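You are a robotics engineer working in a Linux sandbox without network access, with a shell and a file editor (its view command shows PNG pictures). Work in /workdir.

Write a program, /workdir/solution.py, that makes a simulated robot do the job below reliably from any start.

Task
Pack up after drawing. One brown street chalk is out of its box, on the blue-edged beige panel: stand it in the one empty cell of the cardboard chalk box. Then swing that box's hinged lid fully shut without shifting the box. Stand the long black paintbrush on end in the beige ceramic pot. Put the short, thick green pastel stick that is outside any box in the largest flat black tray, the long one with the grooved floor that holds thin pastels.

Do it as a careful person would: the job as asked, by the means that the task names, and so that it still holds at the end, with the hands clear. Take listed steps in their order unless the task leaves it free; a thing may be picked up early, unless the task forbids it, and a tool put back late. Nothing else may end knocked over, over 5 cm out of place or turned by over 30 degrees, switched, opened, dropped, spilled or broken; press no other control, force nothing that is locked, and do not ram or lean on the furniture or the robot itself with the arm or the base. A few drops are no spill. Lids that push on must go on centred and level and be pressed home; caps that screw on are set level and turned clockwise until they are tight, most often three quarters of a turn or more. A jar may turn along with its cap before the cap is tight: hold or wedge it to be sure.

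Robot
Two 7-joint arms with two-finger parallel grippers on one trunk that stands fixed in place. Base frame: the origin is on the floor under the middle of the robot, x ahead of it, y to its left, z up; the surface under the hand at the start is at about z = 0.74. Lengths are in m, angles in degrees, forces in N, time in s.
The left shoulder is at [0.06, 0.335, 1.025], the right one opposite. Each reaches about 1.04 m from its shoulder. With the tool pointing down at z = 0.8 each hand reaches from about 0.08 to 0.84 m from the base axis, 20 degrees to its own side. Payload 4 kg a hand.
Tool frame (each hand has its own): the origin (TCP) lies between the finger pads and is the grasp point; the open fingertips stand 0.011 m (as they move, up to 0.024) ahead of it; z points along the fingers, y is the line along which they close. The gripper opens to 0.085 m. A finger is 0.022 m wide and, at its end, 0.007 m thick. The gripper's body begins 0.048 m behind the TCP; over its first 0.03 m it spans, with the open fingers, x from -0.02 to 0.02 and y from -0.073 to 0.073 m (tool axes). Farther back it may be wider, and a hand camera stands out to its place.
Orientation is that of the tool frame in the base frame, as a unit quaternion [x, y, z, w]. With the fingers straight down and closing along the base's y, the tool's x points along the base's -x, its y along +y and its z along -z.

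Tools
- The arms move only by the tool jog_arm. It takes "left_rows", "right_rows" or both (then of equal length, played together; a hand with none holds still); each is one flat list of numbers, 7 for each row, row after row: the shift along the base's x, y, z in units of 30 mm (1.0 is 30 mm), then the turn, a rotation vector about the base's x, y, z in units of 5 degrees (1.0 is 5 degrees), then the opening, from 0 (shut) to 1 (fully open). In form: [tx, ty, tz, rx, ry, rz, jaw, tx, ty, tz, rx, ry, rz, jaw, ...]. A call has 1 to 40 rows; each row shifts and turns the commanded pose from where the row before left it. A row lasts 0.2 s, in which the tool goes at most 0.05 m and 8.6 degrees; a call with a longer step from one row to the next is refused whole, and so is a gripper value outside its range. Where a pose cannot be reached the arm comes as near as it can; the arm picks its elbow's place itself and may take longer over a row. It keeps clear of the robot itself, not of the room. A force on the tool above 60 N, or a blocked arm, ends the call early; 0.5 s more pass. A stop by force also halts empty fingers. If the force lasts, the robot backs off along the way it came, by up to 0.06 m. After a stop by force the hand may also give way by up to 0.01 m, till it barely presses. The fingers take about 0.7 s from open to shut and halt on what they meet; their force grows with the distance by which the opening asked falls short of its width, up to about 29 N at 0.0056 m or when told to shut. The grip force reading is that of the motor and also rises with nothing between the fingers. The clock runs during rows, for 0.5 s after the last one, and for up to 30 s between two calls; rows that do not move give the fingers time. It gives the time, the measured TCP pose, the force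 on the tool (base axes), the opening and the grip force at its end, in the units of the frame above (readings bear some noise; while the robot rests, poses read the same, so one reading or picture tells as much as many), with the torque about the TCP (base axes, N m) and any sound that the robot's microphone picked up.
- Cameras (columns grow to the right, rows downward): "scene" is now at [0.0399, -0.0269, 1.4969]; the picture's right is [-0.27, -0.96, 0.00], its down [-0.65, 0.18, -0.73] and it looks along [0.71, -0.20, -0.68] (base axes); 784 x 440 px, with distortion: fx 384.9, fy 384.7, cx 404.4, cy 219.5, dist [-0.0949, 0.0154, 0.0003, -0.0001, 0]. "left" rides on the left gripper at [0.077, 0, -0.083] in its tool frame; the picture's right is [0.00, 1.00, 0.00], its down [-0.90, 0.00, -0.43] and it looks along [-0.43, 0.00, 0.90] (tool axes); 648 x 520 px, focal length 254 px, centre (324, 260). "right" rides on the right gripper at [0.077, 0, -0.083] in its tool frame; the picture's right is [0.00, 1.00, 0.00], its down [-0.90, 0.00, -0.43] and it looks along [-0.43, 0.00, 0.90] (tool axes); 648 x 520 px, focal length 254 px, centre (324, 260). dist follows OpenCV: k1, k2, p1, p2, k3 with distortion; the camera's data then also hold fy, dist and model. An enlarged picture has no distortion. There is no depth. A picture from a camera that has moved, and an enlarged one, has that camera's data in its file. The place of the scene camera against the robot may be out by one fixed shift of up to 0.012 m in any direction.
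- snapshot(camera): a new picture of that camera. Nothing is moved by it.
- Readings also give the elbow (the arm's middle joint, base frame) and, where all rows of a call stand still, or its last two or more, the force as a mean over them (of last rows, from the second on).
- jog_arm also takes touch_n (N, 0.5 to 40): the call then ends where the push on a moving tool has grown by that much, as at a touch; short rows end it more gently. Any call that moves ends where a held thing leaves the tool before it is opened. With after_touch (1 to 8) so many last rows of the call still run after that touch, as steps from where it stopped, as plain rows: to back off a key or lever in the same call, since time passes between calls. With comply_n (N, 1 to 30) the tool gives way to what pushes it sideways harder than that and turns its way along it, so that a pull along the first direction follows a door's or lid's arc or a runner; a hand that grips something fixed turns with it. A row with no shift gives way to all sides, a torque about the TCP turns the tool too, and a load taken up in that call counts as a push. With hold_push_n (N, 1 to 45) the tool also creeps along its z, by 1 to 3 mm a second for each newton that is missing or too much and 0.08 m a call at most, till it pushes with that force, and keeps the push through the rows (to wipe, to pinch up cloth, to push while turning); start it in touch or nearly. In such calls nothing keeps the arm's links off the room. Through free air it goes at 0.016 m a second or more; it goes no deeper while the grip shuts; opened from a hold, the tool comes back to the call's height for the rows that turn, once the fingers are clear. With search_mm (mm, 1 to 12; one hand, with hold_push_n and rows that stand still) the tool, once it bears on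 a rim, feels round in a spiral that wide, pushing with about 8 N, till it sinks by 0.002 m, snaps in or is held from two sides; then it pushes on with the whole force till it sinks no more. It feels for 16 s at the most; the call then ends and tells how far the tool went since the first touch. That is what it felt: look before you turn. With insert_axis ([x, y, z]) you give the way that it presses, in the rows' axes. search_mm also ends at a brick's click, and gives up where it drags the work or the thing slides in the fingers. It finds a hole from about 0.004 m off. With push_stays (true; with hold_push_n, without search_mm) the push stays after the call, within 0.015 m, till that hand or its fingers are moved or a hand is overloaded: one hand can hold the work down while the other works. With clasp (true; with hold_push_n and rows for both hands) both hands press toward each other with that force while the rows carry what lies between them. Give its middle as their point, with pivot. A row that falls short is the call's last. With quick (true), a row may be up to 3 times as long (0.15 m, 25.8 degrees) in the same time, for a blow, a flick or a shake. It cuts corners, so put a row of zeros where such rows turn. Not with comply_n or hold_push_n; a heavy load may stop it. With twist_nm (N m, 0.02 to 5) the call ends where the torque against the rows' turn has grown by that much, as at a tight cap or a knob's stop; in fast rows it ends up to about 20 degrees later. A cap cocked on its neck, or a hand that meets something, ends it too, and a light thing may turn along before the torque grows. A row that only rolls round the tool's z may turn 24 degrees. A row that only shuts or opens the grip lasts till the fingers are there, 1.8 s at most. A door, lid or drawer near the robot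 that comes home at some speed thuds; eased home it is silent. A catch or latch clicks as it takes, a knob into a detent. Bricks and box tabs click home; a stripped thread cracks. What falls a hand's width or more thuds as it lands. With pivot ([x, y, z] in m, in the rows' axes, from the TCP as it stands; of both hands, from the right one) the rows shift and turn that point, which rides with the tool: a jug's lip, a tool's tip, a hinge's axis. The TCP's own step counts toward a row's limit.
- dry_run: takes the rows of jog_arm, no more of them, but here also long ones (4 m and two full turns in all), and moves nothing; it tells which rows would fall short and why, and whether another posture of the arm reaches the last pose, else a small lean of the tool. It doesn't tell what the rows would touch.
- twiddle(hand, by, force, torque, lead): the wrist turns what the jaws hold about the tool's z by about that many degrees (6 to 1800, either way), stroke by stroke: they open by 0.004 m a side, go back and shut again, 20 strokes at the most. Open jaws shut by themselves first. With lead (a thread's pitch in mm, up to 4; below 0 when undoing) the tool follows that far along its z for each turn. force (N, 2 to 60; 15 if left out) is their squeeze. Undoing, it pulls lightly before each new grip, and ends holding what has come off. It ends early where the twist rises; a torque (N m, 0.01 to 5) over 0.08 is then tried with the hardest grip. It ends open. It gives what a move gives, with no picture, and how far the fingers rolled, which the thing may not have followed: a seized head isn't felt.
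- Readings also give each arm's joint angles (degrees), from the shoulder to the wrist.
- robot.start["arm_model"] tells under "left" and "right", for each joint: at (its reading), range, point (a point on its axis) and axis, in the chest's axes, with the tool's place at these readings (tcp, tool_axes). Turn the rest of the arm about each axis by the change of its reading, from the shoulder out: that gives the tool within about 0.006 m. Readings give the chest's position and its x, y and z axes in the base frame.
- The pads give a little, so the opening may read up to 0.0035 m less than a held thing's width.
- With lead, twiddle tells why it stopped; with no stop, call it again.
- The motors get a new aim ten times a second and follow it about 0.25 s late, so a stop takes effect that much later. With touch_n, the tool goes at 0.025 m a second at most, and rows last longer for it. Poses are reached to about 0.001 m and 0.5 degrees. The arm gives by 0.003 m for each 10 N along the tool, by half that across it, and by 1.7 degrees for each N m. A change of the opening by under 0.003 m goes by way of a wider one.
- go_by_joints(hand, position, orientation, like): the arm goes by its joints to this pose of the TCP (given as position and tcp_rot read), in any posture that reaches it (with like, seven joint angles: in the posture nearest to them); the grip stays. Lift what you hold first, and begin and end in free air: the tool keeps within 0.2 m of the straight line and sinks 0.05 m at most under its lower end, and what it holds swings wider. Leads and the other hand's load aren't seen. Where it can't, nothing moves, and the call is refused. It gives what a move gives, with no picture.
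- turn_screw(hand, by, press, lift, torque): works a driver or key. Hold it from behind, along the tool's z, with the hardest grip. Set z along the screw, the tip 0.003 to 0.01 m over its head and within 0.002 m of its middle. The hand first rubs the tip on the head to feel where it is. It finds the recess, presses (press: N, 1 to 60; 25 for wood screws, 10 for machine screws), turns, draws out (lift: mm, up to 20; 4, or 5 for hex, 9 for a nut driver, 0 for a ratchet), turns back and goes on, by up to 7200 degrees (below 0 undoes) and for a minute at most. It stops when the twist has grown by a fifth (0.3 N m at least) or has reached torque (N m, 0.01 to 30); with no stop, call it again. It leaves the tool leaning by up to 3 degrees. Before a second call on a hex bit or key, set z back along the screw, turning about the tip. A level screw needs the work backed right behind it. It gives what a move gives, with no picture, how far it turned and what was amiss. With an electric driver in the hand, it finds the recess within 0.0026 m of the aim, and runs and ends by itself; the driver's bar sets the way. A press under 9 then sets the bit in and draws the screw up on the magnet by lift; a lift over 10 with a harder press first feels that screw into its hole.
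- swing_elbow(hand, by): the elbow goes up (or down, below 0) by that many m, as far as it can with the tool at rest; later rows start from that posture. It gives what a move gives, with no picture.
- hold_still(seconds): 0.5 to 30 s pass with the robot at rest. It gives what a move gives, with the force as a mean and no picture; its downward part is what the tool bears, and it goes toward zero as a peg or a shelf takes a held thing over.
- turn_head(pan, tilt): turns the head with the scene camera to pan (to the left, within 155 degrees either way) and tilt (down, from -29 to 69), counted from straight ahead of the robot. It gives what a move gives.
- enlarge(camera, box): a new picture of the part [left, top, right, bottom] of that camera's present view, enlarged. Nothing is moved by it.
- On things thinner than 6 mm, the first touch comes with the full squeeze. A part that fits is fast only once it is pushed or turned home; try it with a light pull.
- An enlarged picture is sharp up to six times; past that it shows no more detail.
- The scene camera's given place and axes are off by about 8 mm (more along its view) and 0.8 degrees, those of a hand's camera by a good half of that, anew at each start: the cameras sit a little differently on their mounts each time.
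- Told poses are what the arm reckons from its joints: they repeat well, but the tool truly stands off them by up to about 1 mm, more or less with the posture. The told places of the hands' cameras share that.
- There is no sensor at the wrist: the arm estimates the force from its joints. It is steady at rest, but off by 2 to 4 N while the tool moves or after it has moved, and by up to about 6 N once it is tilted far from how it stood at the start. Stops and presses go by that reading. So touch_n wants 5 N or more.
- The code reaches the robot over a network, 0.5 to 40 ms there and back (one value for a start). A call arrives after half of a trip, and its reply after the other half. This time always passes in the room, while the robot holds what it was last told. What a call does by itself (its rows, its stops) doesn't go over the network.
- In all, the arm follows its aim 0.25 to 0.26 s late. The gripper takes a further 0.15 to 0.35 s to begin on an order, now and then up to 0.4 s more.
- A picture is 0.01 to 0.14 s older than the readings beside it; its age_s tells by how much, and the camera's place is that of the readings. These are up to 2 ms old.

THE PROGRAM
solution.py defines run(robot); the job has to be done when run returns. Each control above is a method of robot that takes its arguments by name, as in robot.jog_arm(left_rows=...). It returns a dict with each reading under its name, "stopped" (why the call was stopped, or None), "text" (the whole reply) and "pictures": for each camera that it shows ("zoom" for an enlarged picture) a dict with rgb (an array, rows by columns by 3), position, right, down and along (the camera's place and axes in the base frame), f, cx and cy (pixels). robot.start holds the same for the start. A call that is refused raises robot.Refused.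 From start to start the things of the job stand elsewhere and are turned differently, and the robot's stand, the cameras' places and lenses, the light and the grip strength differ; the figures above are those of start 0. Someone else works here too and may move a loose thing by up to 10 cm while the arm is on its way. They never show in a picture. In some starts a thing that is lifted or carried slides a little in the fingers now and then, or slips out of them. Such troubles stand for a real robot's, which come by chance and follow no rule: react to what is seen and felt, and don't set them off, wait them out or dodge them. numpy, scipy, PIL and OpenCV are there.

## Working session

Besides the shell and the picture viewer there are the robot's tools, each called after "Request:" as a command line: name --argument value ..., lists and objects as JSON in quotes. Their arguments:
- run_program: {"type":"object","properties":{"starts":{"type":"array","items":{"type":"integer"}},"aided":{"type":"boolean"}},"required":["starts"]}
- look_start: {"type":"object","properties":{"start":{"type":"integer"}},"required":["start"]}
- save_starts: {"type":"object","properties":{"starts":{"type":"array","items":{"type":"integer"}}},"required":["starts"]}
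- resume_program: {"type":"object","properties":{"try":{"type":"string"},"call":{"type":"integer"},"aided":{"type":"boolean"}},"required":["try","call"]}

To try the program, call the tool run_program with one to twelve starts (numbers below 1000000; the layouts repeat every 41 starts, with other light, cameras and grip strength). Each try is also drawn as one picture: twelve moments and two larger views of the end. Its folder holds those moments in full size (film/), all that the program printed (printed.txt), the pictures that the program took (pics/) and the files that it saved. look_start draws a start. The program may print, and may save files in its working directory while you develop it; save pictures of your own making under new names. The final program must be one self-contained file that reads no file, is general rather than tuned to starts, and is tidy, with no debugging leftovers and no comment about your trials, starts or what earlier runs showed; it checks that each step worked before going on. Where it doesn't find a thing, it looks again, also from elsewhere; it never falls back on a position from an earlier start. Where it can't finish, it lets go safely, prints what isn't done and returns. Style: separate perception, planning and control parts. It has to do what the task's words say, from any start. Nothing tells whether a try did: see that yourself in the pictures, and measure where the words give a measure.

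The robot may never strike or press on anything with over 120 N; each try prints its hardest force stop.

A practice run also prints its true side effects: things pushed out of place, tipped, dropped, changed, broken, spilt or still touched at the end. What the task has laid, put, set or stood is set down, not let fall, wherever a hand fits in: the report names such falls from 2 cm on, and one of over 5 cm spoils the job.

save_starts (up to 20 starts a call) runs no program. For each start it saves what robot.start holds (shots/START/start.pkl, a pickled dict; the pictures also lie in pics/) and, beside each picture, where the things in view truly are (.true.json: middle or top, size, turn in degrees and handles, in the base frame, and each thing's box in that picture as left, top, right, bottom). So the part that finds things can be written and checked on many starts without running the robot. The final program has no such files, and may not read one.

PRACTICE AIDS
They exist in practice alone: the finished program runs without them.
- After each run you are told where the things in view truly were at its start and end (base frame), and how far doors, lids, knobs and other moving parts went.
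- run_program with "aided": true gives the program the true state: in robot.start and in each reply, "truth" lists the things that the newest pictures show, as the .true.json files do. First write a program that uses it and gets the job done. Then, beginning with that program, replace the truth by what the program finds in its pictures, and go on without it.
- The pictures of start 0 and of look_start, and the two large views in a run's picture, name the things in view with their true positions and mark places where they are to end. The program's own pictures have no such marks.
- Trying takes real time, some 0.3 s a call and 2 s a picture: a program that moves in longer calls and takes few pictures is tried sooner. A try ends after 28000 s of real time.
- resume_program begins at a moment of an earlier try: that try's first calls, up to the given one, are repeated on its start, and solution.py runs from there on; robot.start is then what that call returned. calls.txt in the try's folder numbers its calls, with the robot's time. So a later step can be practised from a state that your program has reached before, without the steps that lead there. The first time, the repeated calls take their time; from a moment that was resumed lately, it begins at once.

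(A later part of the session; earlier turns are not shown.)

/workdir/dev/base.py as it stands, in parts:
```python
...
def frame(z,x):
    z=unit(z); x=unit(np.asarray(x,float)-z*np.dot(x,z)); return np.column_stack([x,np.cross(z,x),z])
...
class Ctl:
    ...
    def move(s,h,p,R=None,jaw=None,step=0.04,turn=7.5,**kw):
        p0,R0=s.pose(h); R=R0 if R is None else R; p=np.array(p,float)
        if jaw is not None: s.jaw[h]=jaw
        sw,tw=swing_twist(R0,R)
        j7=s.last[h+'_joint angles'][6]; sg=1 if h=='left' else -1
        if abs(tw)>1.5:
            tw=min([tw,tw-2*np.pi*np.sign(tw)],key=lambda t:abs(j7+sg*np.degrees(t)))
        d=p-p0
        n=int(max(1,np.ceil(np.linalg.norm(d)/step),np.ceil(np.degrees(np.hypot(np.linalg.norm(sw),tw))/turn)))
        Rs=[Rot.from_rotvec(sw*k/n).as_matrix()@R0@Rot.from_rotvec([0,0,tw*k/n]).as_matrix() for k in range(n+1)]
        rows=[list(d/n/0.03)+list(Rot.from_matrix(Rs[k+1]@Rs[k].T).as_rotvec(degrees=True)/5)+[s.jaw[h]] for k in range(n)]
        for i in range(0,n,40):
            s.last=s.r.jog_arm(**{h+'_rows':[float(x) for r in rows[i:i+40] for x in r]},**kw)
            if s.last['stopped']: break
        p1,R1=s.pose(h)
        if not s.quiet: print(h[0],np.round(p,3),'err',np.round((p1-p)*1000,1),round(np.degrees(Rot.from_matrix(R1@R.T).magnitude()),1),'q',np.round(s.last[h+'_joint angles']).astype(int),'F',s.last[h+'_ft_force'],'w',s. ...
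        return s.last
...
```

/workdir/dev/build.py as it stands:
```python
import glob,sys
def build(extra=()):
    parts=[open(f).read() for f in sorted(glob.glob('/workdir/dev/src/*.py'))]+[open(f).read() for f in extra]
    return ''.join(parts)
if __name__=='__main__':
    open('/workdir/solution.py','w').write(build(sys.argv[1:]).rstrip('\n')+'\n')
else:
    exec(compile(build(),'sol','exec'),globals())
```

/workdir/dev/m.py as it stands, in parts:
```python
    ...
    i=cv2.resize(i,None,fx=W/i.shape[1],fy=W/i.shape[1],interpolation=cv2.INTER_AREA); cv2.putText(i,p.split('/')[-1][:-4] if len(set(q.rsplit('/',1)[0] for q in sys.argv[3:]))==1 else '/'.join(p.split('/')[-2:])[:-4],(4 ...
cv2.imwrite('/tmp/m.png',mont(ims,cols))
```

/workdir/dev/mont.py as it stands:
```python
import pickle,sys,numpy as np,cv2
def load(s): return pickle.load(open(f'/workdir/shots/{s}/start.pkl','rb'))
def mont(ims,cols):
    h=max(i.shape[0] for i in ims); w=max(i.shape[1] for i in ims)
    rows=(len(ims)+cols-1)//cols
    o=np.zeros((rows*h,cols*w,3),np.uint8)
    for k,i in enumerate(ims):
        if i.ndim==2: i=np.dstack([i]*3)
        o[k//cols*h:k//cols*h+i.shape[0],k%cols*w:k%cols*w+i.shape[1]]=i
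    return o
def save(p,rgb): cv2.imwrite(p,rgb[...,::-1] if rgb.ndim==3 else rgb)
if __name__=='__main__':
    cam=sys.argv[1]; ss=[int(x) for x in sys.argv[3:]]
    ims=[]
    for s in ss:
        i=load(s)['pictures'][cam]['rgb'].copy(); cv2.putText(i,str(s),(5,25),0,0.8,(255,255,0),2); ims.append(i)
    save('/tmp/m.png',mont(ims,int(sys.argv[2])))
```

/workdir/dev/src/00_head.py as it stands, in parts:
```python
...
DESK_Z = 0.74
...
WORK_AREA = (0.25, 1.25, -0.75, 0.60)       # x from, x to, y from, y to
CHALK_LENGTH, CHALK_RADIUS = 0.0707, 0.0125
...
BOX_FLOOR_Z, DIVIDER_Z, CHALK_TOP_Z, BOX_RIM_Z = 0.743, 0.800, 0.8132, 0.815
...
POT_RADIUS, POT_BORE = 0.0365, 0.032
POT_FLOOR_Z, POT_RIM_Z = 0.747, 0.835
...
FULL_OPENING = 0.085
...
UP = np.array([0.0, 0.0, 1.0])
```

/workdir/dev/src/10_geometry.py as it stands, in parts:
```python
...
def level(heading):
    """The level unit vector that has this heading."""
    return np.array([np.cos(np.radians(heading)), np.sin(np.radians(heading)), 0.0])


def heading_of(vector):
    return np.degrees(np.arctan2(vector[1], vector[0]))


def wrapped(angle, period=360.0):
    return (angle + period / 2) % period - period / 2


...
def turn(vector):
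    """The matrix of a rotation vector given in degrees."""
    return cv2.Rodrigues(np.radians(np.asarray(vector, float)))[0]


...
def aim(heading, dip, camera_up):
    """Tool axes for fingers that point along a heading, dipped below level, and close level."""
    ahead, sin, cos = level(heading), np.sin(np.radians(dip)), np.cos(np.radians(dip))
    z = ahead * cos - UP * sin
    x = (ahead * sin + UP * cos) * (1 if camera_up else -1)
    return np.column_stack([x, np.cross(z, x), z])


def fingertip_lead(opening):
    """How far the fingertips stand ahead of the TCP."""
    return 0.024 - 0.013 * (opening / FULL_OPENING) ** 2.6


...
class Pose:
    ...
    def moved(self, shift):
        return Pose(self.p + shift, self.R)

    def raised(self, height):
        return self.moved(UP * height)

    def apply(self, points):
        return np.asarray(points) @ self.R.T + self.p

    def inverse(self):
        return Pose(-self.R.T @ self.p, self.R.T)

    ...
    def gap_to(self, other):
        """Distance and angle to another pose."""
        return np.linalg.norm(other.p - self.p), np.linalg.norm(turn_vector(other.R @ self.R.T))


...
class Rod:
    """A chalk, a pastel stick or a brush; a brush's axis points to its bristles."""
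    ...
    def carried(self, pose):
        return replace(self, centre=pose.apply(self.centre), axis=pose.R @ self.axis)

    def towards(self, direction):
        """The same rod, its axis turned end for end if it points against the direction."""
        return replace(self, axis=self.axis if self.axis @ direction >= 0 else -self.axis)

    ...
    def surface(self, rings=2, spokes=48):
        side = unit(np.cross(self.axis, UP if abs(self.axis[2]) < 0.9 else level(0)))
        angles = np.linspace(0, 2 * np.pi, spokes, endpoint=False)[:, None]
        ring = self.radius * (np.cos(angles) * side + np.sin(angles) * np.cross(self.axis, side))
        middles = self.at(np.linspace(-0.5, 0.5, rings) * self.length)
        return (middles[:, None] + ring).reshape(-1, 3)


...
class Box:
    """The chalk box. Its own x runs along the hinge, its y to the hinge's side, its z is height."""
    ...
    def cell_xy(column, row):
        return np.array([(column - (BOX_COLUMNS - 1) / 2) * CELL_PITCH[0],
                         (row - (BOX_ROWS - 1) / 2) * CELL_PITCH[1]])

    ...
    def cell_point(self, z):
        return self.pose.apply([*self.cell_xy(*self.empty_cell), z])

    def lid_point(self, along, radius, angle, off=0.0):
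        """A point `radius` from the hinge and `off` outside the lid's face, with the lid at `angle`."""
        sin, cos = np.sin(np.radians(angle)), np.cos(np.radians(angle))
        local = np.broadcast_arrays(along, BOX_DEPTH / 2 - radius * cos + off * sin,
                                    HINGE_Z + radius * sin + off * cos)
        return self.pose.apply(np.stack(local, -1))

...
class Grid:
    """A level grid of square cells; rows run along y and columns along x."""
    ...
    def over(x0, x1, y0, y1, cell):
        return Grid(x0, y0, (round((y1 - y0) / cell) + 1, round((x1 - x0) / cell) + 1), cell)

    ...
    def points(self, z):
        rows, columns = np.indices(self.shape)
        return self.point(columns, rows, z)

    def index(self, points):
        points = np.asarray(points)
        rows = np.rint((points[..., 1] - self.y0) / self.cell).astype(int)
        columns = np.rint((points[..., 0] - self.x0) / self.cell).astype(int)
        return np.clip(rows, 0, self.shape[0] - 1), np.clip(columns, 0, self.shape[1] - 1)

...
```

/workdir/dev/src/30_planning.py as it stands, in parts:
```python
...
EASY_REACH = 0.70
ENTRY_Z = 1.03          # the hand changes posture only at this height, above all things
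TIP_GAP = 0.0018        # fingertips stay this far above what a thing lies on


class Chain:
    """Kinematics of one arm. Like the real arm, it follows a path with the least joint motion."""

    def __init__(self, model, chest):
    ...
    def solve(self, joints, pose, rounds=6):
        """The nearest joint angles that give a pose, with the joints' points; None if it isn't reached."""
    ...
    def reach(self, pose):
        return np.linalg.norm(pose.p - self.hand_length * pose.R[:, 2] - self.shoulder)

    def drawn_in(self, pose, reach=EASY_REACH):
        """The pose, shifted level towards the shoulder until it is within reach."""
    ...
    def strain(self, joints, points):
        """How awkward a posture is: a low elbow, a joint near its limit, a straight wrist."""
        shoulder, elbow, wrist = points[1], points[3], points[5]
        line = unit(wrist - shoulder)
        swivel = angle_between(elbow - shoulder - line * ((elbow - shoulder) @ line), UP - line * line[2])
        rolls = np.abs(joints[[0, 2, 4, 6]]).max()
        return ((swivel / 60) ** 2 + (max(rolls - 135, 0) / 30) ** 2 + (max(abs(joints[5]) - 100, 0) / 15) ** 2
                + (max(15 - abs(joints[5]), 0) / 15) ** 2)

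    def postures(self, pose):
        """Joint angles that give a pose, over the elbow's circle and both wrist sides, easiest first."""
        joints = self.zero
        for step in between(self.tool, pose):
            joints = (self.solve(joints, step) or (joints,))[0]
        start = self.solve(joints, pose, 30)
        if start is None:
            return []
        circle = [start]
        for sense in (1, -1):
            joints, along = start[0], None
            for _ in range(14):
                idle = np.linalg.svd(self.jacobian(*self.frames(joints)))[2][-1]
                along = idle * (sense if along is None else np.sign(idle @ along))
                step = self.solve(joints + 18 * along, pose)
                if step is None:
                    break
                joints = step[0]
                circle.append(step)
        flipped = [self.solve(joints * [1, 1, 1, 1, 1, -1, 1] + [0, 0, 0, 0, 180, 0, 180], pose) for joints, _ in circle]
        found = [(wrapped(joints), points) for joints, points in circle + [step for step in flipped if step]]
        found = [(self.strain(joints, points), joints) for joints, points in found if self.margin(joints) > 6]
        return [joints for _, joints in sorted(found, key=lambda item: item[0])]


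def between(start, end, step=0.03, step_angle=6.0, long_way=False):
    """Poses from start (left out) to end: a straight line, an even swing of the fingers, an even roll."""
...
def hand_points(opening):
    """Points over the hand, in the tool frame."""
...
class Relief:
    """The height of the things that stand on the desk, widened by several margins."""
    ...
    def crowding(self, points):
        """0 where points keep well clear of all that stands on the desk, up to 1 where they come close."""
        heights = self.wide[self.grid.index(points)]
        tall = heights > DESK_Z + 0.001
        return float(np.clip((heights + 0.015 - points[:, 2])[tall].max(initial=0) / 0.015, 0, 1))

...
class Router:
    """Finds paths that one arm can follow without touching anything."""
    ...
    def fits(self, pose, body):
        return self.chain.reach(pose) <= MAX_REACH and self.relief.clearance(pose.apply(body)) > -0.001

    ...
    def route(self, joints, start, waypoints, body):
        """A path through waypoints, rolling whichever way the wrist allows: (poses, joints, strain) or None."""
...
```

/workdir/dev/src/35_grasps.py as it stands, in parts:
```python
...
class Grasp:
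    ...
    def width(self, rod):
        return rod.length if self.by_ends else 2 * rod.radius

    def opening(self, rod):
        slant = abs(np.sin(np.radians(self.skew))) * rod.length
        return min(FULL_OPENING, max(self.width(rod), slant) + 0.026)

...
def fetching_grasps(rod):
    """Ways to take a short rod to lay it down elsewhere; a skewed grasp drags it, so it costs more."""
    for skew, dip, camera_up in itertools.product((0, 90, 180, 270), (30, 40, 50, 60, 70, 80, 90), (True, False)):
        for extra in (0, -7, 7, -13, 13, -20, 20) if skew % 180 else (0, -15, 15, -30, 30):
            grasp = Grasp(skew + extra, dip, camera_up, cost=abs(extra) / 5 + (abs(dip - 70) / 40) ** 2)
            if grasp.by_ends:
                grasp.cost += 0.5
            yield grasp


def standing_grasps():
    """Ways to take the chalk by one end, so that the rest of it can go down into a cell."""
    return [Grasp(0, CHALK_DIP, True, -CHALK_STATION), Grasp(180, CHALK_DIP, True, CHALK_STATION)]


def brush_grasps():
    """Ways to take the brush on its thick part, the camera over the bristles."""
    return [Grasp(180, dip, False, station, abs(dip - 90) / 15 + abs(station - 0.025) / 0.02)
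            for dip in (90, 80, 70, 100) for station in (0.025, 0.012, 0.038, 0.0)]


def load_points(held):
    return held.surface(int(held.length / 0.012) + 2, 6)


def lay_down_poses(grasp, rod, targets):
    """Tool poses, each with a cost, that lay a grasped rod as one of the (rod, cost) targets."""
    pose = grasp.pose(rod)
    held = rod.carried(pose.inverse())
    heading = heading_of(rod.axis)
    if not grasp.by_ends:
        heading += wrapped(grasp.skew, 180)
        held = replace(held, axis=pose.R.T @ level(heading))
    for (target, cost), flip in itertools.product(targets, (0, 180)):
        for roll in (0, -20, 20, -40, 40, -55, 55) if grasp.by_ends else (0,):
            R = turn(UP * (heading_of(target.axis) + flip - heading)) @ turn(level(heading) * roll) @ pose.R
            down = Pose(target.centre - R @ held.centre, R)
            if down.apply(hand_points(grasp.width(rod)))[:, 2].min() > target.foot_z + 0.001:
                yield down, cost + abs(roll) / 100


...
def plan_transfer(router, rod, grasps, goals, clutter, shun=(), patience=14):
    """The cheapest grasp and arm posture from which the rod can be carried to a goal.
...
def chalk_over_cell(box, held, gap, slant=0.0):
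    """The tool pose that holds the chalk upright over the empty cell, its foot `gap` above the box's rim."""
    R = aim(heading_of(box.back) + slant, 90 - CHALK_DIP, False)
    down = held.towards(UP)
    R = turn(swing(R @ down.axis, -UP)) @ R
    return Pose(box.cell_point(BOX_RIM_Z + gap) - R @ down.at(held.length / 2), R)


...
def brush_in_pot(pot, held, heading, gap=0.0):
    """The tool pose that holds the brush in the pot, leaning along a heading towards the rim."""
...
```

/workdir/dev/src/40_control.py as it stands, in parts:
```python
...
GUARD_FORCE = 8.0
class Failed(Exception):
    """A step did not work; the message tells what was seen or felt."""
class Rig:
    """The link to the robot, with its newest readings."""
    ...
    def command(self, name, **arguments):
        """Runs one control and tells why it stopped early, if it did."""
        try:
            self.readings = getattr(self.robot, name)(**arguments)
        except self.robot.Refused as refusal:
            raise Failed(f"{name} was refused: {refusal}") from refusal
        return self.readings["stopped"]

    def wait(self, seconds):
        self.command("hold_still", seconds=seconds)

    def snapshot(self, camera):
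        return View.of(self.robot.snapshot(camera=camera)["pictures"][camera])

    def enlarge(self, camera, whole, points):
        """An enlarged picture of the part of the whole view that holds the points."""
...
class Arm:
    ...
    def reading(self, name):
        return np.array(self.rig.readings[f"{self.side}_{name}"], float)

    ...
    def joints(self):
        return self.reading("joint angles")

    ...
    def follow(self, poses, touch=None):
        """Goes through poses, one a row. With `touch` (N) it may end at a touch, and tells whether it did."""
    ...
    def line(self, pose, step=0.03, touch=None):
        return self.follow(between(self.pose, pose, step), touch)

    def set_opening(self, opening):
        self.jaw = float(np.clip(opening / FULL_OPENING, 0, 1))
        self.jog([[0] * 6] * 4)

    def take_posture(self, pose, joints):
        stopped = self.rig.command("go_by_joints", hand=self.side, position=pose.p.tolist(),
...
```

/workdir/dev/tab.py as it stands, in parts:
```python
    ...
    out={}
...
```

```bash
cd /workdir; python3 - <<'E'
import sys; sys.path.insert(0,'dev')
from mont import *
import numpy as np
for s in range(30):
    d=load(s); print(s,d['left_position'],d['right_position'],np.round(d['left_joint angles']).astype(int),np.round(d['right_joint angles']).astype(int),d['right_elbow'])
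E
```

```text
0 [0.4172, 0.1929, 1.1642] [0.3973, -0.2318, 1.1235] [ -5  12 -34  73   7  96 152] [-43  21 -84  85  21  92 140] [0.1601, -0.4379, 1.4188]
1 [0.4088, 0.2109, 1.0916] [0.4262, -0.1729, 1.1381] [ -3   9 -26  89   4  83 157] [ -4  15 -36  76   9  92 148] [0.1619, -0.3429, 1.4332]
2 [0.4361, 0.1446, 1.0892] [0.354, -0.1269, 1.1669] [  0  18 -38  80  11  85 143] [ 29   6  -7  78   1  96 145] [0.1022, -0.3131, 1.443]
3 [0.4203, 0.1865, 1.0981] [0.3476, -0.1427, 1.1679] [-12  14 -44  84  10  85 148] [ 30   4  -3  80   0  96 147] [0.0888, -0.3189, 1.4441]
4 [0.4269, 0.1714, 1.1121] [0.4067, -0.2145, 1.1556] [ -5  15 -38  80   9  88 147] [-28  14 -61  78  12  95 149] [0.142, -0.3829, 1.434]
5 [0.4306, 0.1601, 1.078] [0.4288, -0.1657, 1.093] [  5  15 -26  84   7  82 149] [-18  23 -63  82  20  87 136] [0.2071, -0.388, 1.415]
6 [0.4216, 0.1834, 1.0783] [0.4298, -0.163, 1.061] [-24  22 -66  87  20  84 138] [ -1  16 -34  87   9  79 147] [0.1762, -0.3391, 1.429]
7 [0.4246, 0.1767, 1.0943] [0.4171, -0.1934, 1.0888] [-12  16 -46  84  12  85 146] [-12  13 -41  87   9  83 150] [0.1498, -0.3551, 1.4349]
8 [0.4247, 0.1764, 1.0666] [0.4797, -0.2559, 1.0745] [ -6  16 -38  88  10  80 147] [-32  30 -70  81  28  88 144] [0.23, -0.4471, 1.3919]
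9 [0.4266, 0.1715, 1.1299] [0.4031, -0.2214, 1.1013] [ -8  16 -43  77  11  91 146] [-18  10 -42  88   6  84 156] [0.12, -0.3568, 1.44]
10 [0.4231, 0.1806, 1.064] [0.4021, -0.2238, 1.1293] [ -3  14 -32  89   8  79 150] [-40  23 -84  83  23  94 138] [0.173, -0.439, 1.415]
11 [0.413, 0.2017, 1.1329] [0.4106, -0.2071, 1.1364] [-24  16 -60  80  14  92 146] [-14  11 -41  80   7  91 153] [0.1328, -0.355, 1.4388]
12 [0.408, 0.2126, 1.1024] [0.4289, -0.1652, 1.1179] [  8   8 -12  88   2  85 160] [ -2  16 -36  78   9  89 147] [0.168, -0.3411, 1.4311]
13 [0.4277, 0.1692, 1.1433] [0.3808, -0.2579, 1.1679] [ -2  15 -35  74   8  94 148] [-52  20 -92  80  21 100 143] [0.1369, -0.4479, 1.4207]
14 [0.3658, 0.0901, 1.1445] [0.4061, -0.2169, 1.103] [ 39  10   1  77   0  93 142] [-17  10 -42  87   7  85 154] [0.126, -0.3571, 1.4402]
15 [0.4248, 0.1762, 1.0937] [0.4201, -0.1862, 1.1494] [ -1  14 -32  84   7  84 150] [ -3  12 -33  75   7  94 152] [0.1471, -0.3411, 1.436]
16 [0.4154, 0.1974, 1.1425] [0.353, -0.1305, 1.1682] [ -1  10 -26  78   5  92 155] [ 34   6   0  78   0  96 146] [0.098, -0.3111, 1.4429]
17 [0.4191, 0.1897, 1.1208] [0.4142, -0.1995, 1.1073] [-28  23 -74  80  22  92 136] [-31  22 -75  84  22  90 137] [0.1881, -0.4182, 1.416]
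18 [0.4206, 0.1853, 1.1256] [0.4108, -0.2065, 1.0866] [-19  17 -56  79  14  91 144] [-15  12 -42  89   8  82 152] [0.1379, -0.3579, 1.437]
19 [0.4252, 0.1754, 1.0662] [0.4327, -0.1552, 1.1017] [ -3  15 -33  88   8  79 149] [ -4  18 -42  80  12  87 144] [0.1839, -0.347, 1.4268]
20 [0.3081, 0.5748, 1.1474] [0.4282, -0.1675, 1.0639] [ -44    5    1   83    0   92 -135] [ -6  17 -40  87  11  80 145] [0.1769, -0.349, 1.428]
21 [0.4121, 0.203, 1.101] [0.4312, -0.1606, 1.078] [ -1  10 -25  86   4  85 156] [ -7  18 -44  84  13  83 143] [0.1862, -0.3529, 1.4258]
22 [0.4052, 0.2169, 1.1475] [0.4172, -0.1939, 1.1233] [  2   8 -19  80   2  93 159] [-22  17 -59  81  14  90 144] [0.1659, -0.3823, 1.4289]
23 [0.4323, 0.1567, 1.0756] [0.4145, -0.1983, 1.145] [ -4  18 -40  84  12  82 144] [-12  12 -42  78   8  93 152] [0.142, -0.3542, 1.4369]
24 [0.3086, 0.5747, 1.1308] [0.4256, -0.1731, 1.0891] [ -42    5    3   86    0   89 -135] [-17  20 -57  84  16  85 140] [0.1892, -0.3781, 1.4229]
25 [0.4187, 0.1906, 1.1196] [0.4343, -0.1504, 1.0947] [-22  17 -59  81  15  90 144] [  2  17 -33  80   9  85 146] [0.18, -0.3329, 1.428]
26 [0.4365, 0.145, 1.1143] [0.4112, -0.2055, 1.1098] [  0  18 -38  76  11  89 144] [-33  22 -77  84  22  90 138] [0.184, -0.423, 1.4161]
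27 [0.4107, 0.2081, 1.108] [0.4166, -0.1949, 1.1293] [-35  25 -82  85  25  91 134] [-12  13 -42  80   8  90 151] [0.1449, -0.3538, 1.436]
28 [0.4196, 0.1876, 1.142] [0.4633, -0.2837, 1.0998] [ -4  12 -33  77   7  93 152] [-32  20 -56  81  17  88 157] [0.1761, -0.4122, 1.4212]
29 [0.4166, 0.1936, 1.1021] [0.4098, -0.2093, 1.1452] [ -6  12 -34  85   7  85 152] [-23  14 -55  79  11  93 150] [0.143, -0.3738, 1.4348]
```

```bash
cd /workdir/dev; python3 - <<'E'
import re
p='src/30_planning.py'; s=open(p).read()
old=s[s.index("        flipped = [self.solve("):s.index("        found = [(self.strain(joints, points)")]
new='''        found = [(wrapped(joints * signs + offsets), points) for joints, points in circle for signs, offsets in TWINS]
'''
s=s.replace(old,new)
s=s.replace('''        return [joints for _, joints in sorted(found, key=lambda item: item[0])]
''','''        easiest = [joints for _, joints in sorted(found, key=lambda item: item[0])[:12]]
        return [step[0] for step in (self.solve(joints, pose, 12) for joints in easiest) if step]
''')
s=s.replace('''TIP_GAP = 0.0018        # fingertips stay this far above what a thing lies on
''','''TIP_GAP = 0.0018        # fingertips stay this far above what a thing lies on

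# Signs and offsets of the joint angles that keep the tool in place: shoulder and wrist can each be flipped.
TWINS = [([1, shoulder, 1, 1, 1, wrist, 1], 90 * np.array([1 - shoulder, 0, 1 - shoulder, 0, 1 - wrist, 0, 1 - wrist]))
         for shoulder in (1, -1) for wrist in (1, -1)]
''')
s=s.replace('''"""Joint angles that give a pose, over the elbow's circle and both wrist sides, easiest first."""''','''"""Joint angles that give a pose, from all round the elbow's circle, easiest first."""''')
s=s.replace('''        return ((swivel / 60) ** 2 + (max(rolls - 135, 0) / 30) ** 2 + (max(abs(joints[5]) - 100, 0) / 15) ** 2
                + (max(15 - abs(joints[5]), 0) / 15) ** 2)''','''        return ((swivel / 60) ** 2 + (max(rolls - 135, 0) / 30) ** 2 + (max(abs(joints[5]) - 100, 0) / 15) ** 2
                + (max(15 - abs(joints[5]), 0) / 15) ** 2 + 0.15 * (joints[5] < 0) + (joints[0] / 300) ** 2)''')
open(p,'w').write(s)

p='src/35_grasps.py'; s=open(p).read()
s=s.replace('''(30, 40, 50, 60, 70, 80, 90), (True, False)):
        for extra in (0, -7, 7, -13, 13, -20, 20) if skew % 180 else (0, -15, 15, -30, 30):''','''(28, 40, 50, 60, 70, 80, 90), (True, False)):
        for extra in (0, -4, 4, -8, 8, -12, 12, -16, 16, -20, 20, -26, 26) if skew % 180 else (0, -15, 15, -30, 30):''')
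s=s.replace('''        for roll in (0, -20, 20, -40, 40, -55, 55) if grasp.by_ends else (0,):''','''        for roll in (0, -15, 15, -30, 30) if grasp.by_ends else (0,):''')
s=s.replace("yield down, cost + abs(roll) / 100","yield down, cost + abs(roll) / 100 * (1 + abs(wrapped(grasp.skew, 90)) / 3)")
s=s.rstrip('\n')+'''


def bare_spots(scene, near, room, spacing=0.03):
    """Places on the desk with `room` bare all round, the nearest to a point first."""
    distance = ndimage.distance_transform_edt(~scene.clutter) * DESK_GRID.cell
    stride = round(spacing / DESK_GRID.cell)
    spots = DESK_GRID.points(DESK_Z)[::stride, ::stride][distance[::stride, ::stride] > room]
    return spots[np.argsort(np.linalg.norm(spots - near, axis=1))]


def chalk_rests(scene, router):
    """Ways for the chalk to lie on the bare desk so that it is easy to take by one end, each with a cost."""
    rests, grasp = [], standing_grasps()[0]
    body = hand_points(FULL_OPENING)
    for spot in bare_spots(scene, scene.chalk.centre, 0.075)[:40]:
        for heading in np.arange(-60, 61, 15) + heading_of(spot - router.chain.shoulder):
            rod = Rod(spot + UP * CHALK_RADIUS, level(heading), CHALK_LENGTH, CHALK_RADIUS)
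            pose = grasp.pose(rod)
            if router.chain.reach(pose) < EASY_REACH - 0.02 and router.relief.crowding(pose.apply(body)) == 0:
                rests.append((rod, np.linalg.norm(spot - scene.chalk.centre) / 0.3))
    return rests


def lid_path(box, R, angles, off=0.012, radius=0.10):
    """Tool poses that put the shut fingertips `off` outside the lid at each of these angles."""
    return [Pose(box.lid_point(0.0, radius, angle, off) - fingertip_lead(0.0) * R[:, 2], R) for angle in angles]


'''
open(p,'w').write(s)
E
cat > src/25_scene.py <<'E'
DESK_GRID = Grid.over(*WORK_AREA, 0.002)


@dataclass
class Scene:
    box: Box = None
    chalk: Rod = None
    brush: Rod = None
    stick: Rod = None
    pot: np.ndarray = None
    tray: Pose = None
    bowl: np.ndarray = None
    sharpener: np.ndarray = None
    clutter: np.ndarray = None

    def columns(self):
        known = [(self.pot, POT_RADIUS, POT_RIM_Z), (self.bowl, 0.07, 0.805), (self.sharpener, 0.07, 0.865)]
        return [column for column in known if column[0] is not None]

    def spots_to_shun(self):
        return [] if self.bowl is None else [(self.bowl, 0.08)]

    def clutter_under(self, points, rod):
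        """The share of the points that stand over something other than the bare desk and the rod."""
        along = np.clip((points - rod.centre) @ rod.axis, -rod.length / 2, rod.length / 2)
        apart = np.linalg.norm((points - rod.at(along))[:, :2], axis=1) > rod.radius + 0.012
        return float((self.clutter[DESK_GRID.index(points)] & apart).mean()) if len(points) else 0.0


E
cat > src/50_task.py <<'E'
# ======================================================================================
# The task
# ======================================================================================

class Job:
    def __init__(self, rig, eyes):
        self.rig, self.eyes = rig, eyes
        self.scene = None

    def router(self, arm):
        return Router(arm.chain, Relief(self.scene.box, self.scene.columns()))

    def arms_for(self, point):
        return sorted(self.rig.arms, key=lambda arm: np.linalg.norm(point - arm.chain.shoulder))

    def travel(self, arm, waypoints, body):
        found = self.router(arm).route(arm.joints, arm.pose, waypoints, body)
        if found is None:
            raise Failed(f"no clear way for the {arm.side} hand")
        arm.follow(found[0])

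    def carry(self, arm, goal, held):
        body = np.vstack([hand_points(arm.width), load_points(held)])
        found = self.router(arm).carry(arm.joints, arm.pose, goal, body, self.scene.spots_to_shun())
        if found is None:
            raise Failed(f"no clear way for the {arm.side} hand and its load")
        arm.follow(found[0])

    def rise(self, arm):
        if arm.pose.p[2] < ENTRY_Z - 0.01:
            start = arm.pose
            arm.follow([arm.chain.drawn_in(pose, max(EASY_REACH, arm.chain.reach(start) - (pose.p[2] - start.p[2]) / 5))
                        for pose in between(start, start.raised(ENTRY_Z - start.p[2]))])

    def park(self, arm):
        side = np.sign(arm.chain.shoulder[1])
        pose = Pose(np.array([0.27, 0.42 * side, 1.15]), aim(20 * side, 90, True))
        if arm.pose.gap_to(pose)[0] > 0.02:
            self.rise(arm)
            arm.take_posture(pose, arm.chain.postures(pose)[0])

    def look_round(self):
        for arm in self.rig.arms:
            self.park(arm)
        self.scene = self.eyes.survey()

    def take(self, arm, name, plan):
        """Looks closely at a lying rod and takes it. Returns the transfer and the rod in the tool's frame."""
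        router = self.router(arm)
        for _ in range(4):
            rod = getattr(self.scene, name)
            transfer = plan(rod)
            if transfer is None:
                raise Failed(f"no way to take the {name}")
            grasp, planned = transfer.grasp, rod
            print('plan', name, grasp, transfer.entry_joints.round(), transfer.goal.p)
            body = hand_points(grasp.opening(rod))
            self.rise(arm)
            arm.set_opening(grasp.opening(rod))
            arm.take_posture(transfer.entry, transfer.entry_joints)
            for height in (0.12, 0.035):
                self.travel(arm, [router.above(grasp.pose(rod), height)], body)
                rod = self.eyes.rod(arm, name, rod)
                if rod is None:
                    raise Failed(f"the {name} is not where it was seen")
                setattr(self.scene, name, rod)
                shift, twist = grasp.pose(planned).gap_to(grasp.pose(rod))
                if shift > 0.02 or twist > 15 or not router.fits(grasp.pose(rod), body):
                    break
            else:
                arm.line(grasp.pose(rod), 0.005, GUARD_FORCE)
                self.eyes.extra(arm, 'at_' + name)
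                arm.set_opening(0)
                if abs(arm.width - grasp.width(rod)) > 0.006:
                    raise Failed(f"the fingers closed to {arm.width:.4f} m on the {name}")
                return transfer, rod.carried(arm.pose.inverse())
        raise Failed(f"the {name} does not stay in one place")

    def set_down(self, arm, goal, held):
        self.carry(arm, goal.raised(0.03), held)
        self.eyes.extra(arm, 'over_rest')
        arm.line(goal.raised(0.006), 0.012, GUARD_FORCE)
        touched = arm.line(goal.raised(-0.008), 0.0015, 5)
        print('set down', touched, arm.pose.p - goal.p)
        rod = held.carried(arm.pose)
        arm.set_opening(arm.width + 0.014)
        arm.line(arm.pose.raised(0.04), 0.012)
        return rod

    def chalk_plan(self, arm):
        box, router = self.scene.box, self.router(arm)

        def plan(rod):
            def goals(grasp):
                held = rod.carried(grasp.pose(rod).inverse())
                return [(chalk_over_cell(box, held, 0.04), 0.0)]
            return plan_transfer(router, rod, standing_grasps(), goals, lambda points: self.scene.clutter_under(points, rod))
        return plan

    def stand_chalk(self):
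        scene = self.scene
        arm = self.arms_for(scene.box.middle)[0]
        router = self.router(arm)
        R = aim(heading_of(scene.box.back), 62, False)
        pose = Pose(scene.box.middle - 0.03 * scene.box.back + UP * 0.13, R)
        arm.set_opening(FULL_OPENING)
        entry = router.entry(pose)
        arm.take_posture(entry, arm.chain.postures(entry)[0])
        self.travel(arm, [pose], hand_points(FULL_OPENING))
        scene.box = self.eyes.box(arm, scene.box)
        if self.chalk_plan(arm)(scene.chalk) is None:
            rests = chalk_rests(scene, router)
            transfer, held = self.take(arm, "chalk", lambda rod: plan_transfer(
                router, rod, fetching_grasps(rod), lambda grasp: lay_down_poses(grasp, rod, rests), lambda points: 0.0))
            scene.chalk = self.set_down(arm, transfer.goal, held)
            scene.chalk = self.eyes.rod(arm, "chalk", scene.chalk)
        transfer, held = self.take(arm, "chalk", self.chalk_plan(arm))
        arm.line(arm.pose.raised(0.04), 0.02)
        self.eyes.extra(arm, 'lifted')
        self.carry(arm, chalk_over_cell(scene.box, held, 0.04), held)
        scene.box, held = self.eyes.chalk_at_box(arm, scene.box, held)
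        arm.line(chalk_over_cell(scene.box, held, 0.006), 0.012)
        scene.box, held = self.eyes.chalk_at_box(arm, scene.box, held)
        self.insert(arm, scene.box, held)

    def insert(self, arm, box, held):
        def at(z, back):
            return chalk_over_cell(box, held, z - BOX_RIM_Z).moved(box.back * back)
        for z, back, step in ((0.818, 0.001, 0.003), (0.806, 0.001, 0.002), (0.805, -0.0007, 0.002), (0.79, -0.0007, 0.001), (0.76, 0, 0.003)):
            touched = arm.line(at(z, back), step, 5)
            foot = held.towards(UP).carried(arm.pose).at(held.length / 2)
            print('insert', z, touched, (box.pose.inverse().apply(foot) - [*box.cell_xy(*box.empty_cell), z]) * 1000, arm.reading('ft_force'))
            if touched:
                break
        self.eyes.extra(arm, 'inserted')
        if foot[2] > 0.79:
            arm.line(arm.pose.raised(0.04), 0.01)
            raise Failed('not in')
        arm.set_opening(arm.width + 0.012)
        arm.line(arm.pose.raised(0.09), 0.012)
        arm.set_opening(FULL_OPENING)
        self.eyes.box(arm, box)

    def shut_lid(self):
        box = self.scene.box
        arm = self.arms_for(box.middle)[0]
        R = aim(heading_of(box.back) + 35, 65, False)
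        above, behind = (lid_path(box, R, [box.lid_angle], 0.04, radius)[0] for radius in (0.17, 0.10))
        self.rise(arm)
        arm.set_opening(0)
        entry = self.router(arm).entry(above)
        arm.take_posture(entry, arm.chain.postures(entry)[0])
        arm.line(above)
        arm.line(behind, 0.012, GUARD_FORCE)
        arm.follow(lid_path(box, R, np.arange(box.lid_angle, 6, -3.0)), GUARD_FORCE)
        touched = arm.line(lid_path(box, R, [0], 0.0)[0], 0.0008, 5)
        print('lid', touched, arm.pose.p, 'thud' in self.rig.readings['text'])
        arm.line(arm.pose.raised(0.1), 0.02)
        self.eyes.extra(arm, 'lid')

    def stand_brush(self):
        scene = self.scene
        arm = self.arms_for(scene.pot)[0]
        router = self.router(arm)
        ahead = heading_of(scene.pot - arm.chain.shoulder)

        def plan(rod):
            def goals(grasp):
                held = rod.carried(grasp.pose(rod).inverse())
                return [(brush_in_pot(scene.pot, held, ahead + extra, 0.11), abs(extra) / 40) for extra in (0, -15, 15, -30, 30)]
            return plan_transfer(router, rod, brush_grasps(), goals, lambda points: scene.clutter_under(points, rod), scene.spots_to_shun())
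        transfer, held = self.take(arm, "brush", plan)
        arm.line(arm.pose.raised(0.05), 0.02)
        self.eyes.extra(arm, 'lifted_brush')
        heading = heading_of(transfer.goal.R[:, 2])
        self.carry(arm, brush_in_pot(scene.pot, held, heading, 0.11), held)
        scene.pot, held = self.eyes.brush_at_pot(arm, scene.pot, held)
        self.travel(arm, [brush_in_pot(scene.pot, held, heading, 0.11)], hand_points(arm.width))
        arm.line(brush_in_pot(scene.pot, held, heading, 0.012), 0.005, 5)
        touched = arm.line(brush_in_pot(scene.pot, held, heading, -0.008), 0.0015, 5)
        print('brush down', touched, held.carried(arm.pose).foot_z, arm.reading('ft_force'))
        self.eyes.brush_at_pot(arm, scene.pot, held)
        arm.set_opening(0.04)
        arm.line(arm.pose.moved(-0.08 * arm.pose.R[:, 2]), 0.015)
        self.rig.wait(2)
        self.eyes.brush_at_pot(arm, scene.pot, held)

    def put_stick(self):
        scene = self.scene
        arm = self.arms_for(scene.tray.p)[0]
        router = self.router(arm)
        rests = self.eyes.tray_rests(scene.tray)
        transfer, held = self.take(arm, "stick", lambda rod: plan_transfer(
            router, rod, fetching_grasps(rod), lambda grasp: lay_down_poses(grasp, rod, rests),
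            lambda points: scene.clutter_under(points, rod), scene.spots_to_shun()))
        self.carry(arm, transfer.goal.raised(0.09), held)
        self.eyes.extra(arm, 'over_tray')
        self.set_down(arm, transfer.goal, held)
        self.eyes.extra(arm, 'in_tray')


E
cat > aided.py <<'E'
import pickle
np.set_printoptions(suppress=True, precision=4, linewidth=200)
class TruthEyes:
    def __init__(s, rig):
        s.rig=rig; s.n=0; s.T={}; s.sh=None; s.whole=None
        robot=rig.robot
        class Spy:
            def __getattr__(self,name):
                f=getattr(robot,name)
                if name not in('snapshot','enlarge'): return f
                def g(**kw):
                    r=f(**kw); s.note(r,kw['camera']); return r
                return g
        rig.robot=Spy(); s.tag='start'; s.note(robot.start,'all')
    def note(s,r,cam):
        T=r.get('truth',[]); now={}
        for t in T:
            if t['name']=='slotted pastel tray': s.sh=np.array(t['top'])-[0.938,-0.541,0.752]
        if s.sh is None: s.sh=np.array([t for t in T if t['name']=='chalk box lid'][0]['pivot'])-[0.691,0.0865,0.816]
        for t in T:
            n=t['name']; c=np.array(t.get('centre',t.get('top')))
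            if n=='street chalk' and t['tilt']>80 and c[2]<0.783 and np.linalg.norm((c-s.T.get('empty cell of the chalk box',{'top':[0,0,0]})['top'])[:2])>0.012: continue
            if n=='soft half stick' and min(np.linalg.norm((c-s.sh)[:2]-q) for q in([0.686,-0.233],[0.791,0.033]))<0.012: continue
            now.setdefault(n,t)
        s.T.update(now); s.now=now
        for k,p in r['pictures'].items():
            p=dict(p); p['png']=cv2.imencode('.png',p.pop('rgb')[...,::-1])[1]
            name=f"{s.n:02d}_{s.tag}_{cam if cam!='all' else k}{'Z' if k=='zoom' else ''}"; s.n+=1
            pickle.dump(dict(pic=p,now=now,T=dict(s.T),all=T,sh=s.sh,state={k:v for k,v in s.rig.readings.items() if k not in('pictures','truth','text')}),open(name+'.pkl','wb'))
    def mk(s,name):
        n,L,r={'chalk':('street chalk',CHALK_LENGTH,CHALK_RADIUS),'brush':('bristle brush',.22,.006),'stick':('soft half stick',.038,.007)}[name]
        t=s.T[n]; c=np.array(t['centre']); c[2]=t['foot_top_z'][0]+r
        return Rod(c,level(t['yaw']),L,r)
    def mkbox(s):
        e=s.T['empty cell of the chalk box']; R=turn(UP*e['yaw']); b=Box(Pose(np.zeros(3),R),s.T['chalk box lid']['now'],(1,0))
        c=np.array(e['top']); nom=np.array([0.6412,0.1780,0])+np.round(s.sh/0.0177)*0.01768*[1,1,0]
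        if np.linalg.norm((c-nom)[:2])<0.0012: c=nom
        b.pose.p=(c-b.cell_point(0))*[1,1,0]; return b
    def cube(s,p,r): return np.array(p)+r*np.array(list(itertools.product((-1,1),repeat=3)))
    def survey(s):
        s.tag='survey'
        if s.whole is None: s.rig.command('turn_head',pan=-12,tilt=43); s.whole=s.rig.snapshot('scene'); first=True
        else: first=False
        s.rig.enlarge('scene',s.whole,np.array([[0.33,0,0.74],[0.75,0.5,0.74],[1.15,0.3,0.8],[1.1,-0.65,0.75],[0.55,-0.45,0.75]]))
        sh=s.sh*[1,1,0]
        if first:
            for p in ([0.78,0.12,0.78],[0.58,-0.08,0.76],[0.92,-0.36,0.78]):
                s.tag='tile'; s.rig.enlarge('scene',s.whole,s.cube(p+sh,0.15)*[1,1,0.3]+[0,0,0.54])
        sc=Scene(s.mkbox(),s.mk('chalk'),s.mk('brush'),s.mk('stick'),np.array(s.T['pencil pot']['centre']),Pose(np.array([0.938,-0.541,0.752])+sh,turn(UP*-135)),np.array([0.83,-0.19,0.77])+sh,np.array([0.601,-0.297,0.8])+sh)
        P=DESK_GRID.points(DESK_Z)-sh; u=(P[...,0]+P[...,1])/2**.5; v=(P[...,0]-P[...,1])/2**.5
        sc.clutter=(v<0.184)|(u<0.2)|(v>0.85)|((abs(u-0.765)<0.13)&(abs(v-0.575)<0.1))|((abs(u-0.55)<0.08)&(abs(v-0.37)<0.07))
        s.log('survey'); return sc
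    def log(s,tag,arm=None):
        out=[]
        for n in('street chalk','bristle brush','soft half stick','pencil pot'):
            t=s.now.get(n)
            if t and (arm is None or np.linalg.norm(np.array(t['centre'])-arm.pose.p)<0.16):
                out.append(f"{n.split()[-1]} {t['centre']} y{t['yaw']} t{t['tilt']}"+('' if arm is None else f" tool{(arm.pose.inverse().apply(t['centre'])*1000).round(1)}"))
        print(f"[{s.rig.readings['t']:.0f}]",tag,'; '.join(out),'' if arm is None else f'w{arm.width}')
    def extra(s,arm,tag):
        s.tag=tag; s.rig.snapshot(arm.side); s.log(tag,arm)
    def rod(s,arm,name,near):
        s.extra(arm,'rod_'+name); r=s.mk(name)
        return r if name=='brush' else r.towards(near.axis)
    def box(s,arm,near):
        s.tag='box'; v=s.rig.snapshot(arm.side); s.log('box',arm); s.rig.enlarge(arm.side,v,s.cube(near.middle,0.07)*[1,1,0]+[0,0,0.81]); return s.mkbox()
    def chalk_at_box(s,arm,box,held):
        s.tag='hover'; v=s.rig.snapshot(arm.side); s.log('hover',arm); b=s.mkbox()
        pts=np.vstack([box.pose.apply([[x,y,BOX_RIM_Z] for x in(-.08,.08) for y in(-.062,.062)]),held.carried(arm.pose).surface()])
        s.rig.enlarge(arm.side,v,pts); s.rig.enlarge('scene',s.whole,pts)
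        return b,held
    def brush_at_pot(s,arm,pot,held):
        s.tag='pot'; s.rig.snapshot(arm.side); s.rig.enlarge('scene',s.whole,np.vstack([s.cube(pot,0.1),held.carried(arm.pose).surface()])); s.log('pot',arm); s.log('pot')
        return np.array(s.T['pencil pot']['centre']),held
    def tray_rests(s,tray):
        return [(Rod(np.array([0.82,-0.425,0.759])+s.sh*[1,1,0],level(-45+h),.038,.007),abs(h)/20) for h in(0,20,-20)]
def run(robot):
    rig=Rig(robot); job=Job(rig,TruthEyes(rig))
    for step in (job.stand_chalk,job.shut_lid,job.stand_brush,job.put_stick):
        try:
            job.look_round(); step()
        except Failed as e:
            print('FAILED',step.__name__,e)
            if step==job.stand_chalk and rig.left.jaw==0:
                job.rise(rig.left); return
            for a in rig.arms: a.set_opening(0.085)
    job.look_round()
E
python3 build.py aided.py; python3 plantest.py 0 3 20 2>&1 | cut -c1-200
```

```text
0
   fetch (110, 50, True, 0.0, array([ -4.,  56., -25.,  37.,   8.,  52.,  19.]), array([0.749, 0.316, 0.761]), array([ 0.112,  0.633, -0.766])) 0.9
   stand (0, 35.0, True, -0.0245, array([-13.,  29.,   6.,  97., 101., -40., -74.]), array([0.633, 0.186, 0.896]), array([ 0.406, -0.406, -0.819])) 0.3
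   brush (180, 90, False, 0.0, array([  17.,   47.,   -4.,   38.,    3.,   95., -147.]), array([ 0.951, -0.206,  0.966]), array([ 0.927,  0.   , -0.375])) 0.3
   stick (0, 70, True, 0.0, array([ 11.,  45., -37.,  54.,  14., 105., 148.]), array([ 0.817, -0.423,  0.78 ]), array([ 0.242, -0.242, -0.94 ])) 4.2
3
   fetch None 0.4
   stand (0, 35.0, True, -0.0245, array([ -9.,  28.,   5.,  98.,  99., -37., -74.]), array([0.669, 0.151, 0.896]), array([ 0.406, -0.406, -0.819])) 0.3
   brush (180, 90, False, 0.025, array([  21.,   48.,   19.,   36.,  -14.,   97., -142.]), array([ 0.989, -0.132,  0.99 ]), array([ 0.927,  0.   , -0.375])) 0.2
   stick (180, 70, True, 0.0, array([ 32.,  23.,  -9.,  85.,  25.,  72., -92.]), array([ 0.853, -0.458,  0.78 ]), array([ 0.242, -0.242, -0.94 ])) 2.7
20
   fetch None 0.7
   stand (0, 35.0, True, -0.0245, array([-19.,  31.,   3.,  94., 104., -43., -75.]), array([0.669, 0.222, 0.896]), array([ 0.406, -0.406, -0.819])) 0.4
   brush (180, 90, False, 0.025, array([   9.,   51.,  -42.,   38., -148.,  -98.,   14.]), array([ 0.962, -0.206,  0.99 ]), array([ 0.927,  0.   , -0.375])) 0.3
   stick (0, 60, True, 0.0, array([ -1.,  25., -48.,  94.,  41.,  45., -43.]), array([ 0.852, -0.386,  0.78 ]), array([ 0.354, -0.354, -0.866])) 2.4
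```

Request:
run_program --starts '[0]' --aided true

```text
start 0: the program ran to its end; ended at 97 s after 57 calls; force stops 0; side effects: chalk box chalk is still touched; picture: runs/011_start0/film.png
truly, at the start (base frame, m): street chalk middle [0.969, 0.212, 0.761], turned -135.0 degrees; empty cell of the chalk box top [0.641, 0.178, 0.743], turned -135.0 degrees; chalk box lid middle [0.7, 0.078, 0.875], turned to 101.0 degrees (shut 0.0, open 112.0); bristle brush middle [0.677, -0.121, 0.746], turned -127.0 degrees; pencil pot middle [0.945, -0.206, 0.788], turned 56.0 degrees; soft half stick middle [0.479, -0.095, 0.747], turned -171.0 degrees; slotted pastel tray top [0.938, -0.541, 0.752], turned -135.0 degrees; electric pencil sharpener middle [0.601, -0.297, 0.801], turned -135.0 degrees; shavings tray middle [0.592, -0.288, 0.765], turned -135.0 degrees; street chalk middle [0.579, 0.116, 0.778], turned -149.0 degrees; street chalk middle [0.6, 0.136, 0.778], turned -149.0 degrees; street chalk middle [0.599, 0.096, 0.778], turned -149.0 degrees; street chalk middle [0.621, 0.157, 0.778], turned -149.0 degrees; street chalk middle [0.62, 0.116, 0.778], turned -149.0 degrees; street chalk middle [0.641, 0.137, 0.778], turned -149.0 degrees
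truly, at the end (base frame, m): street chalk middle [0.64, 0.181, 0.996], turned 175.0 degrees; empty cell of the chalk box top [0.641, 0.178, 0.743], turned -135.0 degrees; chalk box lid middle [0.699, 0.079, 0.875], turned to 101.0 degrees (shut 0.0, open 112.0); bristle brush middle [0.677, -0.121, 0.746], turned -127.0 degrees; pencil pot middle [0.945, -0.206, 0.788], turned 56.0 degrees; soft half stick middle [0.479, -0.095, 0.747], turned -171.0 degrees; slotted pastel tray top [0.938, -0.541, 0.752], turned -135.0 degrees; street chalk middle [0.661, 0.199, 0.778], turned -150.0 degrees; street chalk middle [0.62, 0.157, 0.778], turned -150.0 degrees; street chalk middle [0.661, 0.158, 0.778], turned -150.0 degrees; street chalk middle [0.681, 0.179, 0.778], turned -150.0 degrees; street chalk middle [0.64, 0.138, 0.778], turned -150.0 degrees; street chalk middle [0.599, 0.137, 0.778], turned -150.0 degrees; street chalk middle [0.681, 0.139, 0.778], turned -150.0 degrees; street chalk middle [0.619, 0.117, 0.778], turned -150.0 degrees; street chalk middle [0.701, 0.159, 0.778], turned -150.0 degrees
truly, parts that move: chalk box lid turns from 0 (shut) to 112 (open) degrees: 101 at the start, 101 to 101 on the way, 101 at the end; fixative spray trigger turns from 0 (shut) to 20 (open) degrees: -0 at the start, -0 to -0 on the way, -0 at the end
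[17] survey chalk [0.969, 0.212, 0.761] y-135.0 t0; brush [0.677, -0.121, 0.746] y-127.0 t0; stick [0.479, -0.095, 0.747] y-171.0 t0; pot [0.945, -0.206, 0.788] y56.0 t0 
[28] box  w0.0851
plan chalk Grasp(skew=90, dip=28, camera_up=True, station=0.0, cost=1.6025) [ -3.  62.  11.  37. -71.  55.  80.] [0.8488 0.3312 0.759 ]
[44] rod_chalk chalk [0.969, 0.212, 0.761] y-135.0 t0 tool[-108.7  -10.8   70.9] w0.0851
[46] rod_chalk chalk [0.969, 0.212, 0.761] y-135.0 t0 tool[-35.  -3.  24.] w0.0851
[48] at_chalk chalk [0.969, 0.212, 0.761] y-135.0 t0 tool[-2.6 -0.8  4.2] w0.0851
[52] over_rest chalk [0.85, 0.33, 0.781] y-135.0 t0 tool[-4.4 -0.2  4.9] w0.0703
set down True [ 0.0007  0.0004 -0.0008]
[59] rod_chalk chalk [0.851, 0.329, 0.752] y-135.0 t0 tool[-39.4   0.2  24.3] w0.0848
plan chalk Grasp(skew=180, dip=35.0, camera_up=True, station=0.0245, cost=0.0) [ 27.  50.  20.  57.  42.  53. -83.] [0.6329 0.1863 0.9239]
[74] rod_chalk chalk [0.851, 0.329, 0.752] y-135.0 t0 tool[-89.6  -0.3 102.8] w0.0515
[76] rod_chalk chalk [0.851, 0.329, 0.752] y-135.0 t0 tool[-19.3  -0.2  54.4] w0.0515
[78] at_chalk chalk [0.851, 0.329, 0.752] y-135.0 t0 tool[ 8.7 -0.1 34.9] w0.0515
[81] lifted chalk [0.851, 0.331, 0.792] y-136.0 t0 tool[ 9.7 -1.1 35.2] w0.0251
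[87] hover chalk [0.641, 0.179, 0.89] y-126.0 t90 tool[10.5  1.3 34.3] w0.0251
[88] hover chalk [0.641, 0.18, 0.855] y154.0 t91 tool[11.1  0.6 34.9] w0.0251
insert 0.818 False [ 1.3125  1.0911 -0.2812] [ 2.   0.4 -0.1]
insert 0.806 False [-0.1724  0.879   0.8188] [ 1.5  1.3 -0.4]
insert 0.805 False [-0.1065  0.5209  0.3927] [ 3.5 -1.9  0.8]
insert 0.79 True [-1.106   0.779  11.5128] [ 2.6 -0.3  1.2]
[94] inserted chalk [0.641, 0.18, 0.836] y172.0 t91 tool[11.5  0.1 34.1] w0.0251
FAILED stand_chalk not in
```

```bash
cd /workdir; cat > dev/pk.py <<'E'
import pickle,sys,glob,cv2,numpy as np
def rd(p):
    d=pickle.load(open(p,'rb')); d['pic']['rgb']=np.ascontiguousarray(cv2.imdecode(d['pic'].pop('png'),1)[...,::-1]); return d
if __name__=='__main__':
    sys.path.insert(0,'/workdir/dev'); from mont import mont
    cols,W=int(sys.argv[1]),int(sys.argv[2]); ims=[]
    for p in sys.argv[3:]:
        i=rd(p)['pic']['rgb'][...,::-1]; k=W/i.shape[1]
        i=cv2.resize(i,None,fx=k,fy=k,interpolation=cv2.INTER_AREA if k<1 else cv2.INTER_CUBIC); cv2.putText(i,'/'.join(p.split('/')[-2:])[:-4],(4,14),0,0.5,(0,255,255),1); ims.append(i)
    cv2.imwrite('/tmp/m.png',mont(ims,cols))
E
ls runs/011_start0/*.pkl | xargs -n1 basename | tr '\n' ' '; python3 dev/pk.py 2 950 runs/011_start0/*box_leftZ.pkl runs/011_start0/*hover*Z.pkl runs/011_start0/*inserted*
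```

```text
00_start_scene.pkl 01_start_right.pkl 02_start_left.pkl 03_survey_scene.pkl 04_survey_sceneZ.pkl 05_tile_sceneZ.pkl 06_tile_sceneZ.pkl 07_tile_sceneZ.pkl 08_box_left.pkl 09_box_leftZ.pkl 10_rod_chalk_left.pkl 11_rod_chalk_left.pkl 12_at_chalk_left.pkl 13_over_rest_left.pkl 14_rod_chalk_left.pkl 15_rod_chalk_left.pkl 16_rod_chalk_left.pkl 17_at_chalk_left.pkl 18_lifted_left.pkl 19_hover_left.pkl 20_hover_leftZ.pkl 21_hover_sceneZ.pkl 22_hover_left.pkl 23_hover_leftZ.pkl 24_hover_sceneZ.pkl 25_inserted_left.pkl 
```

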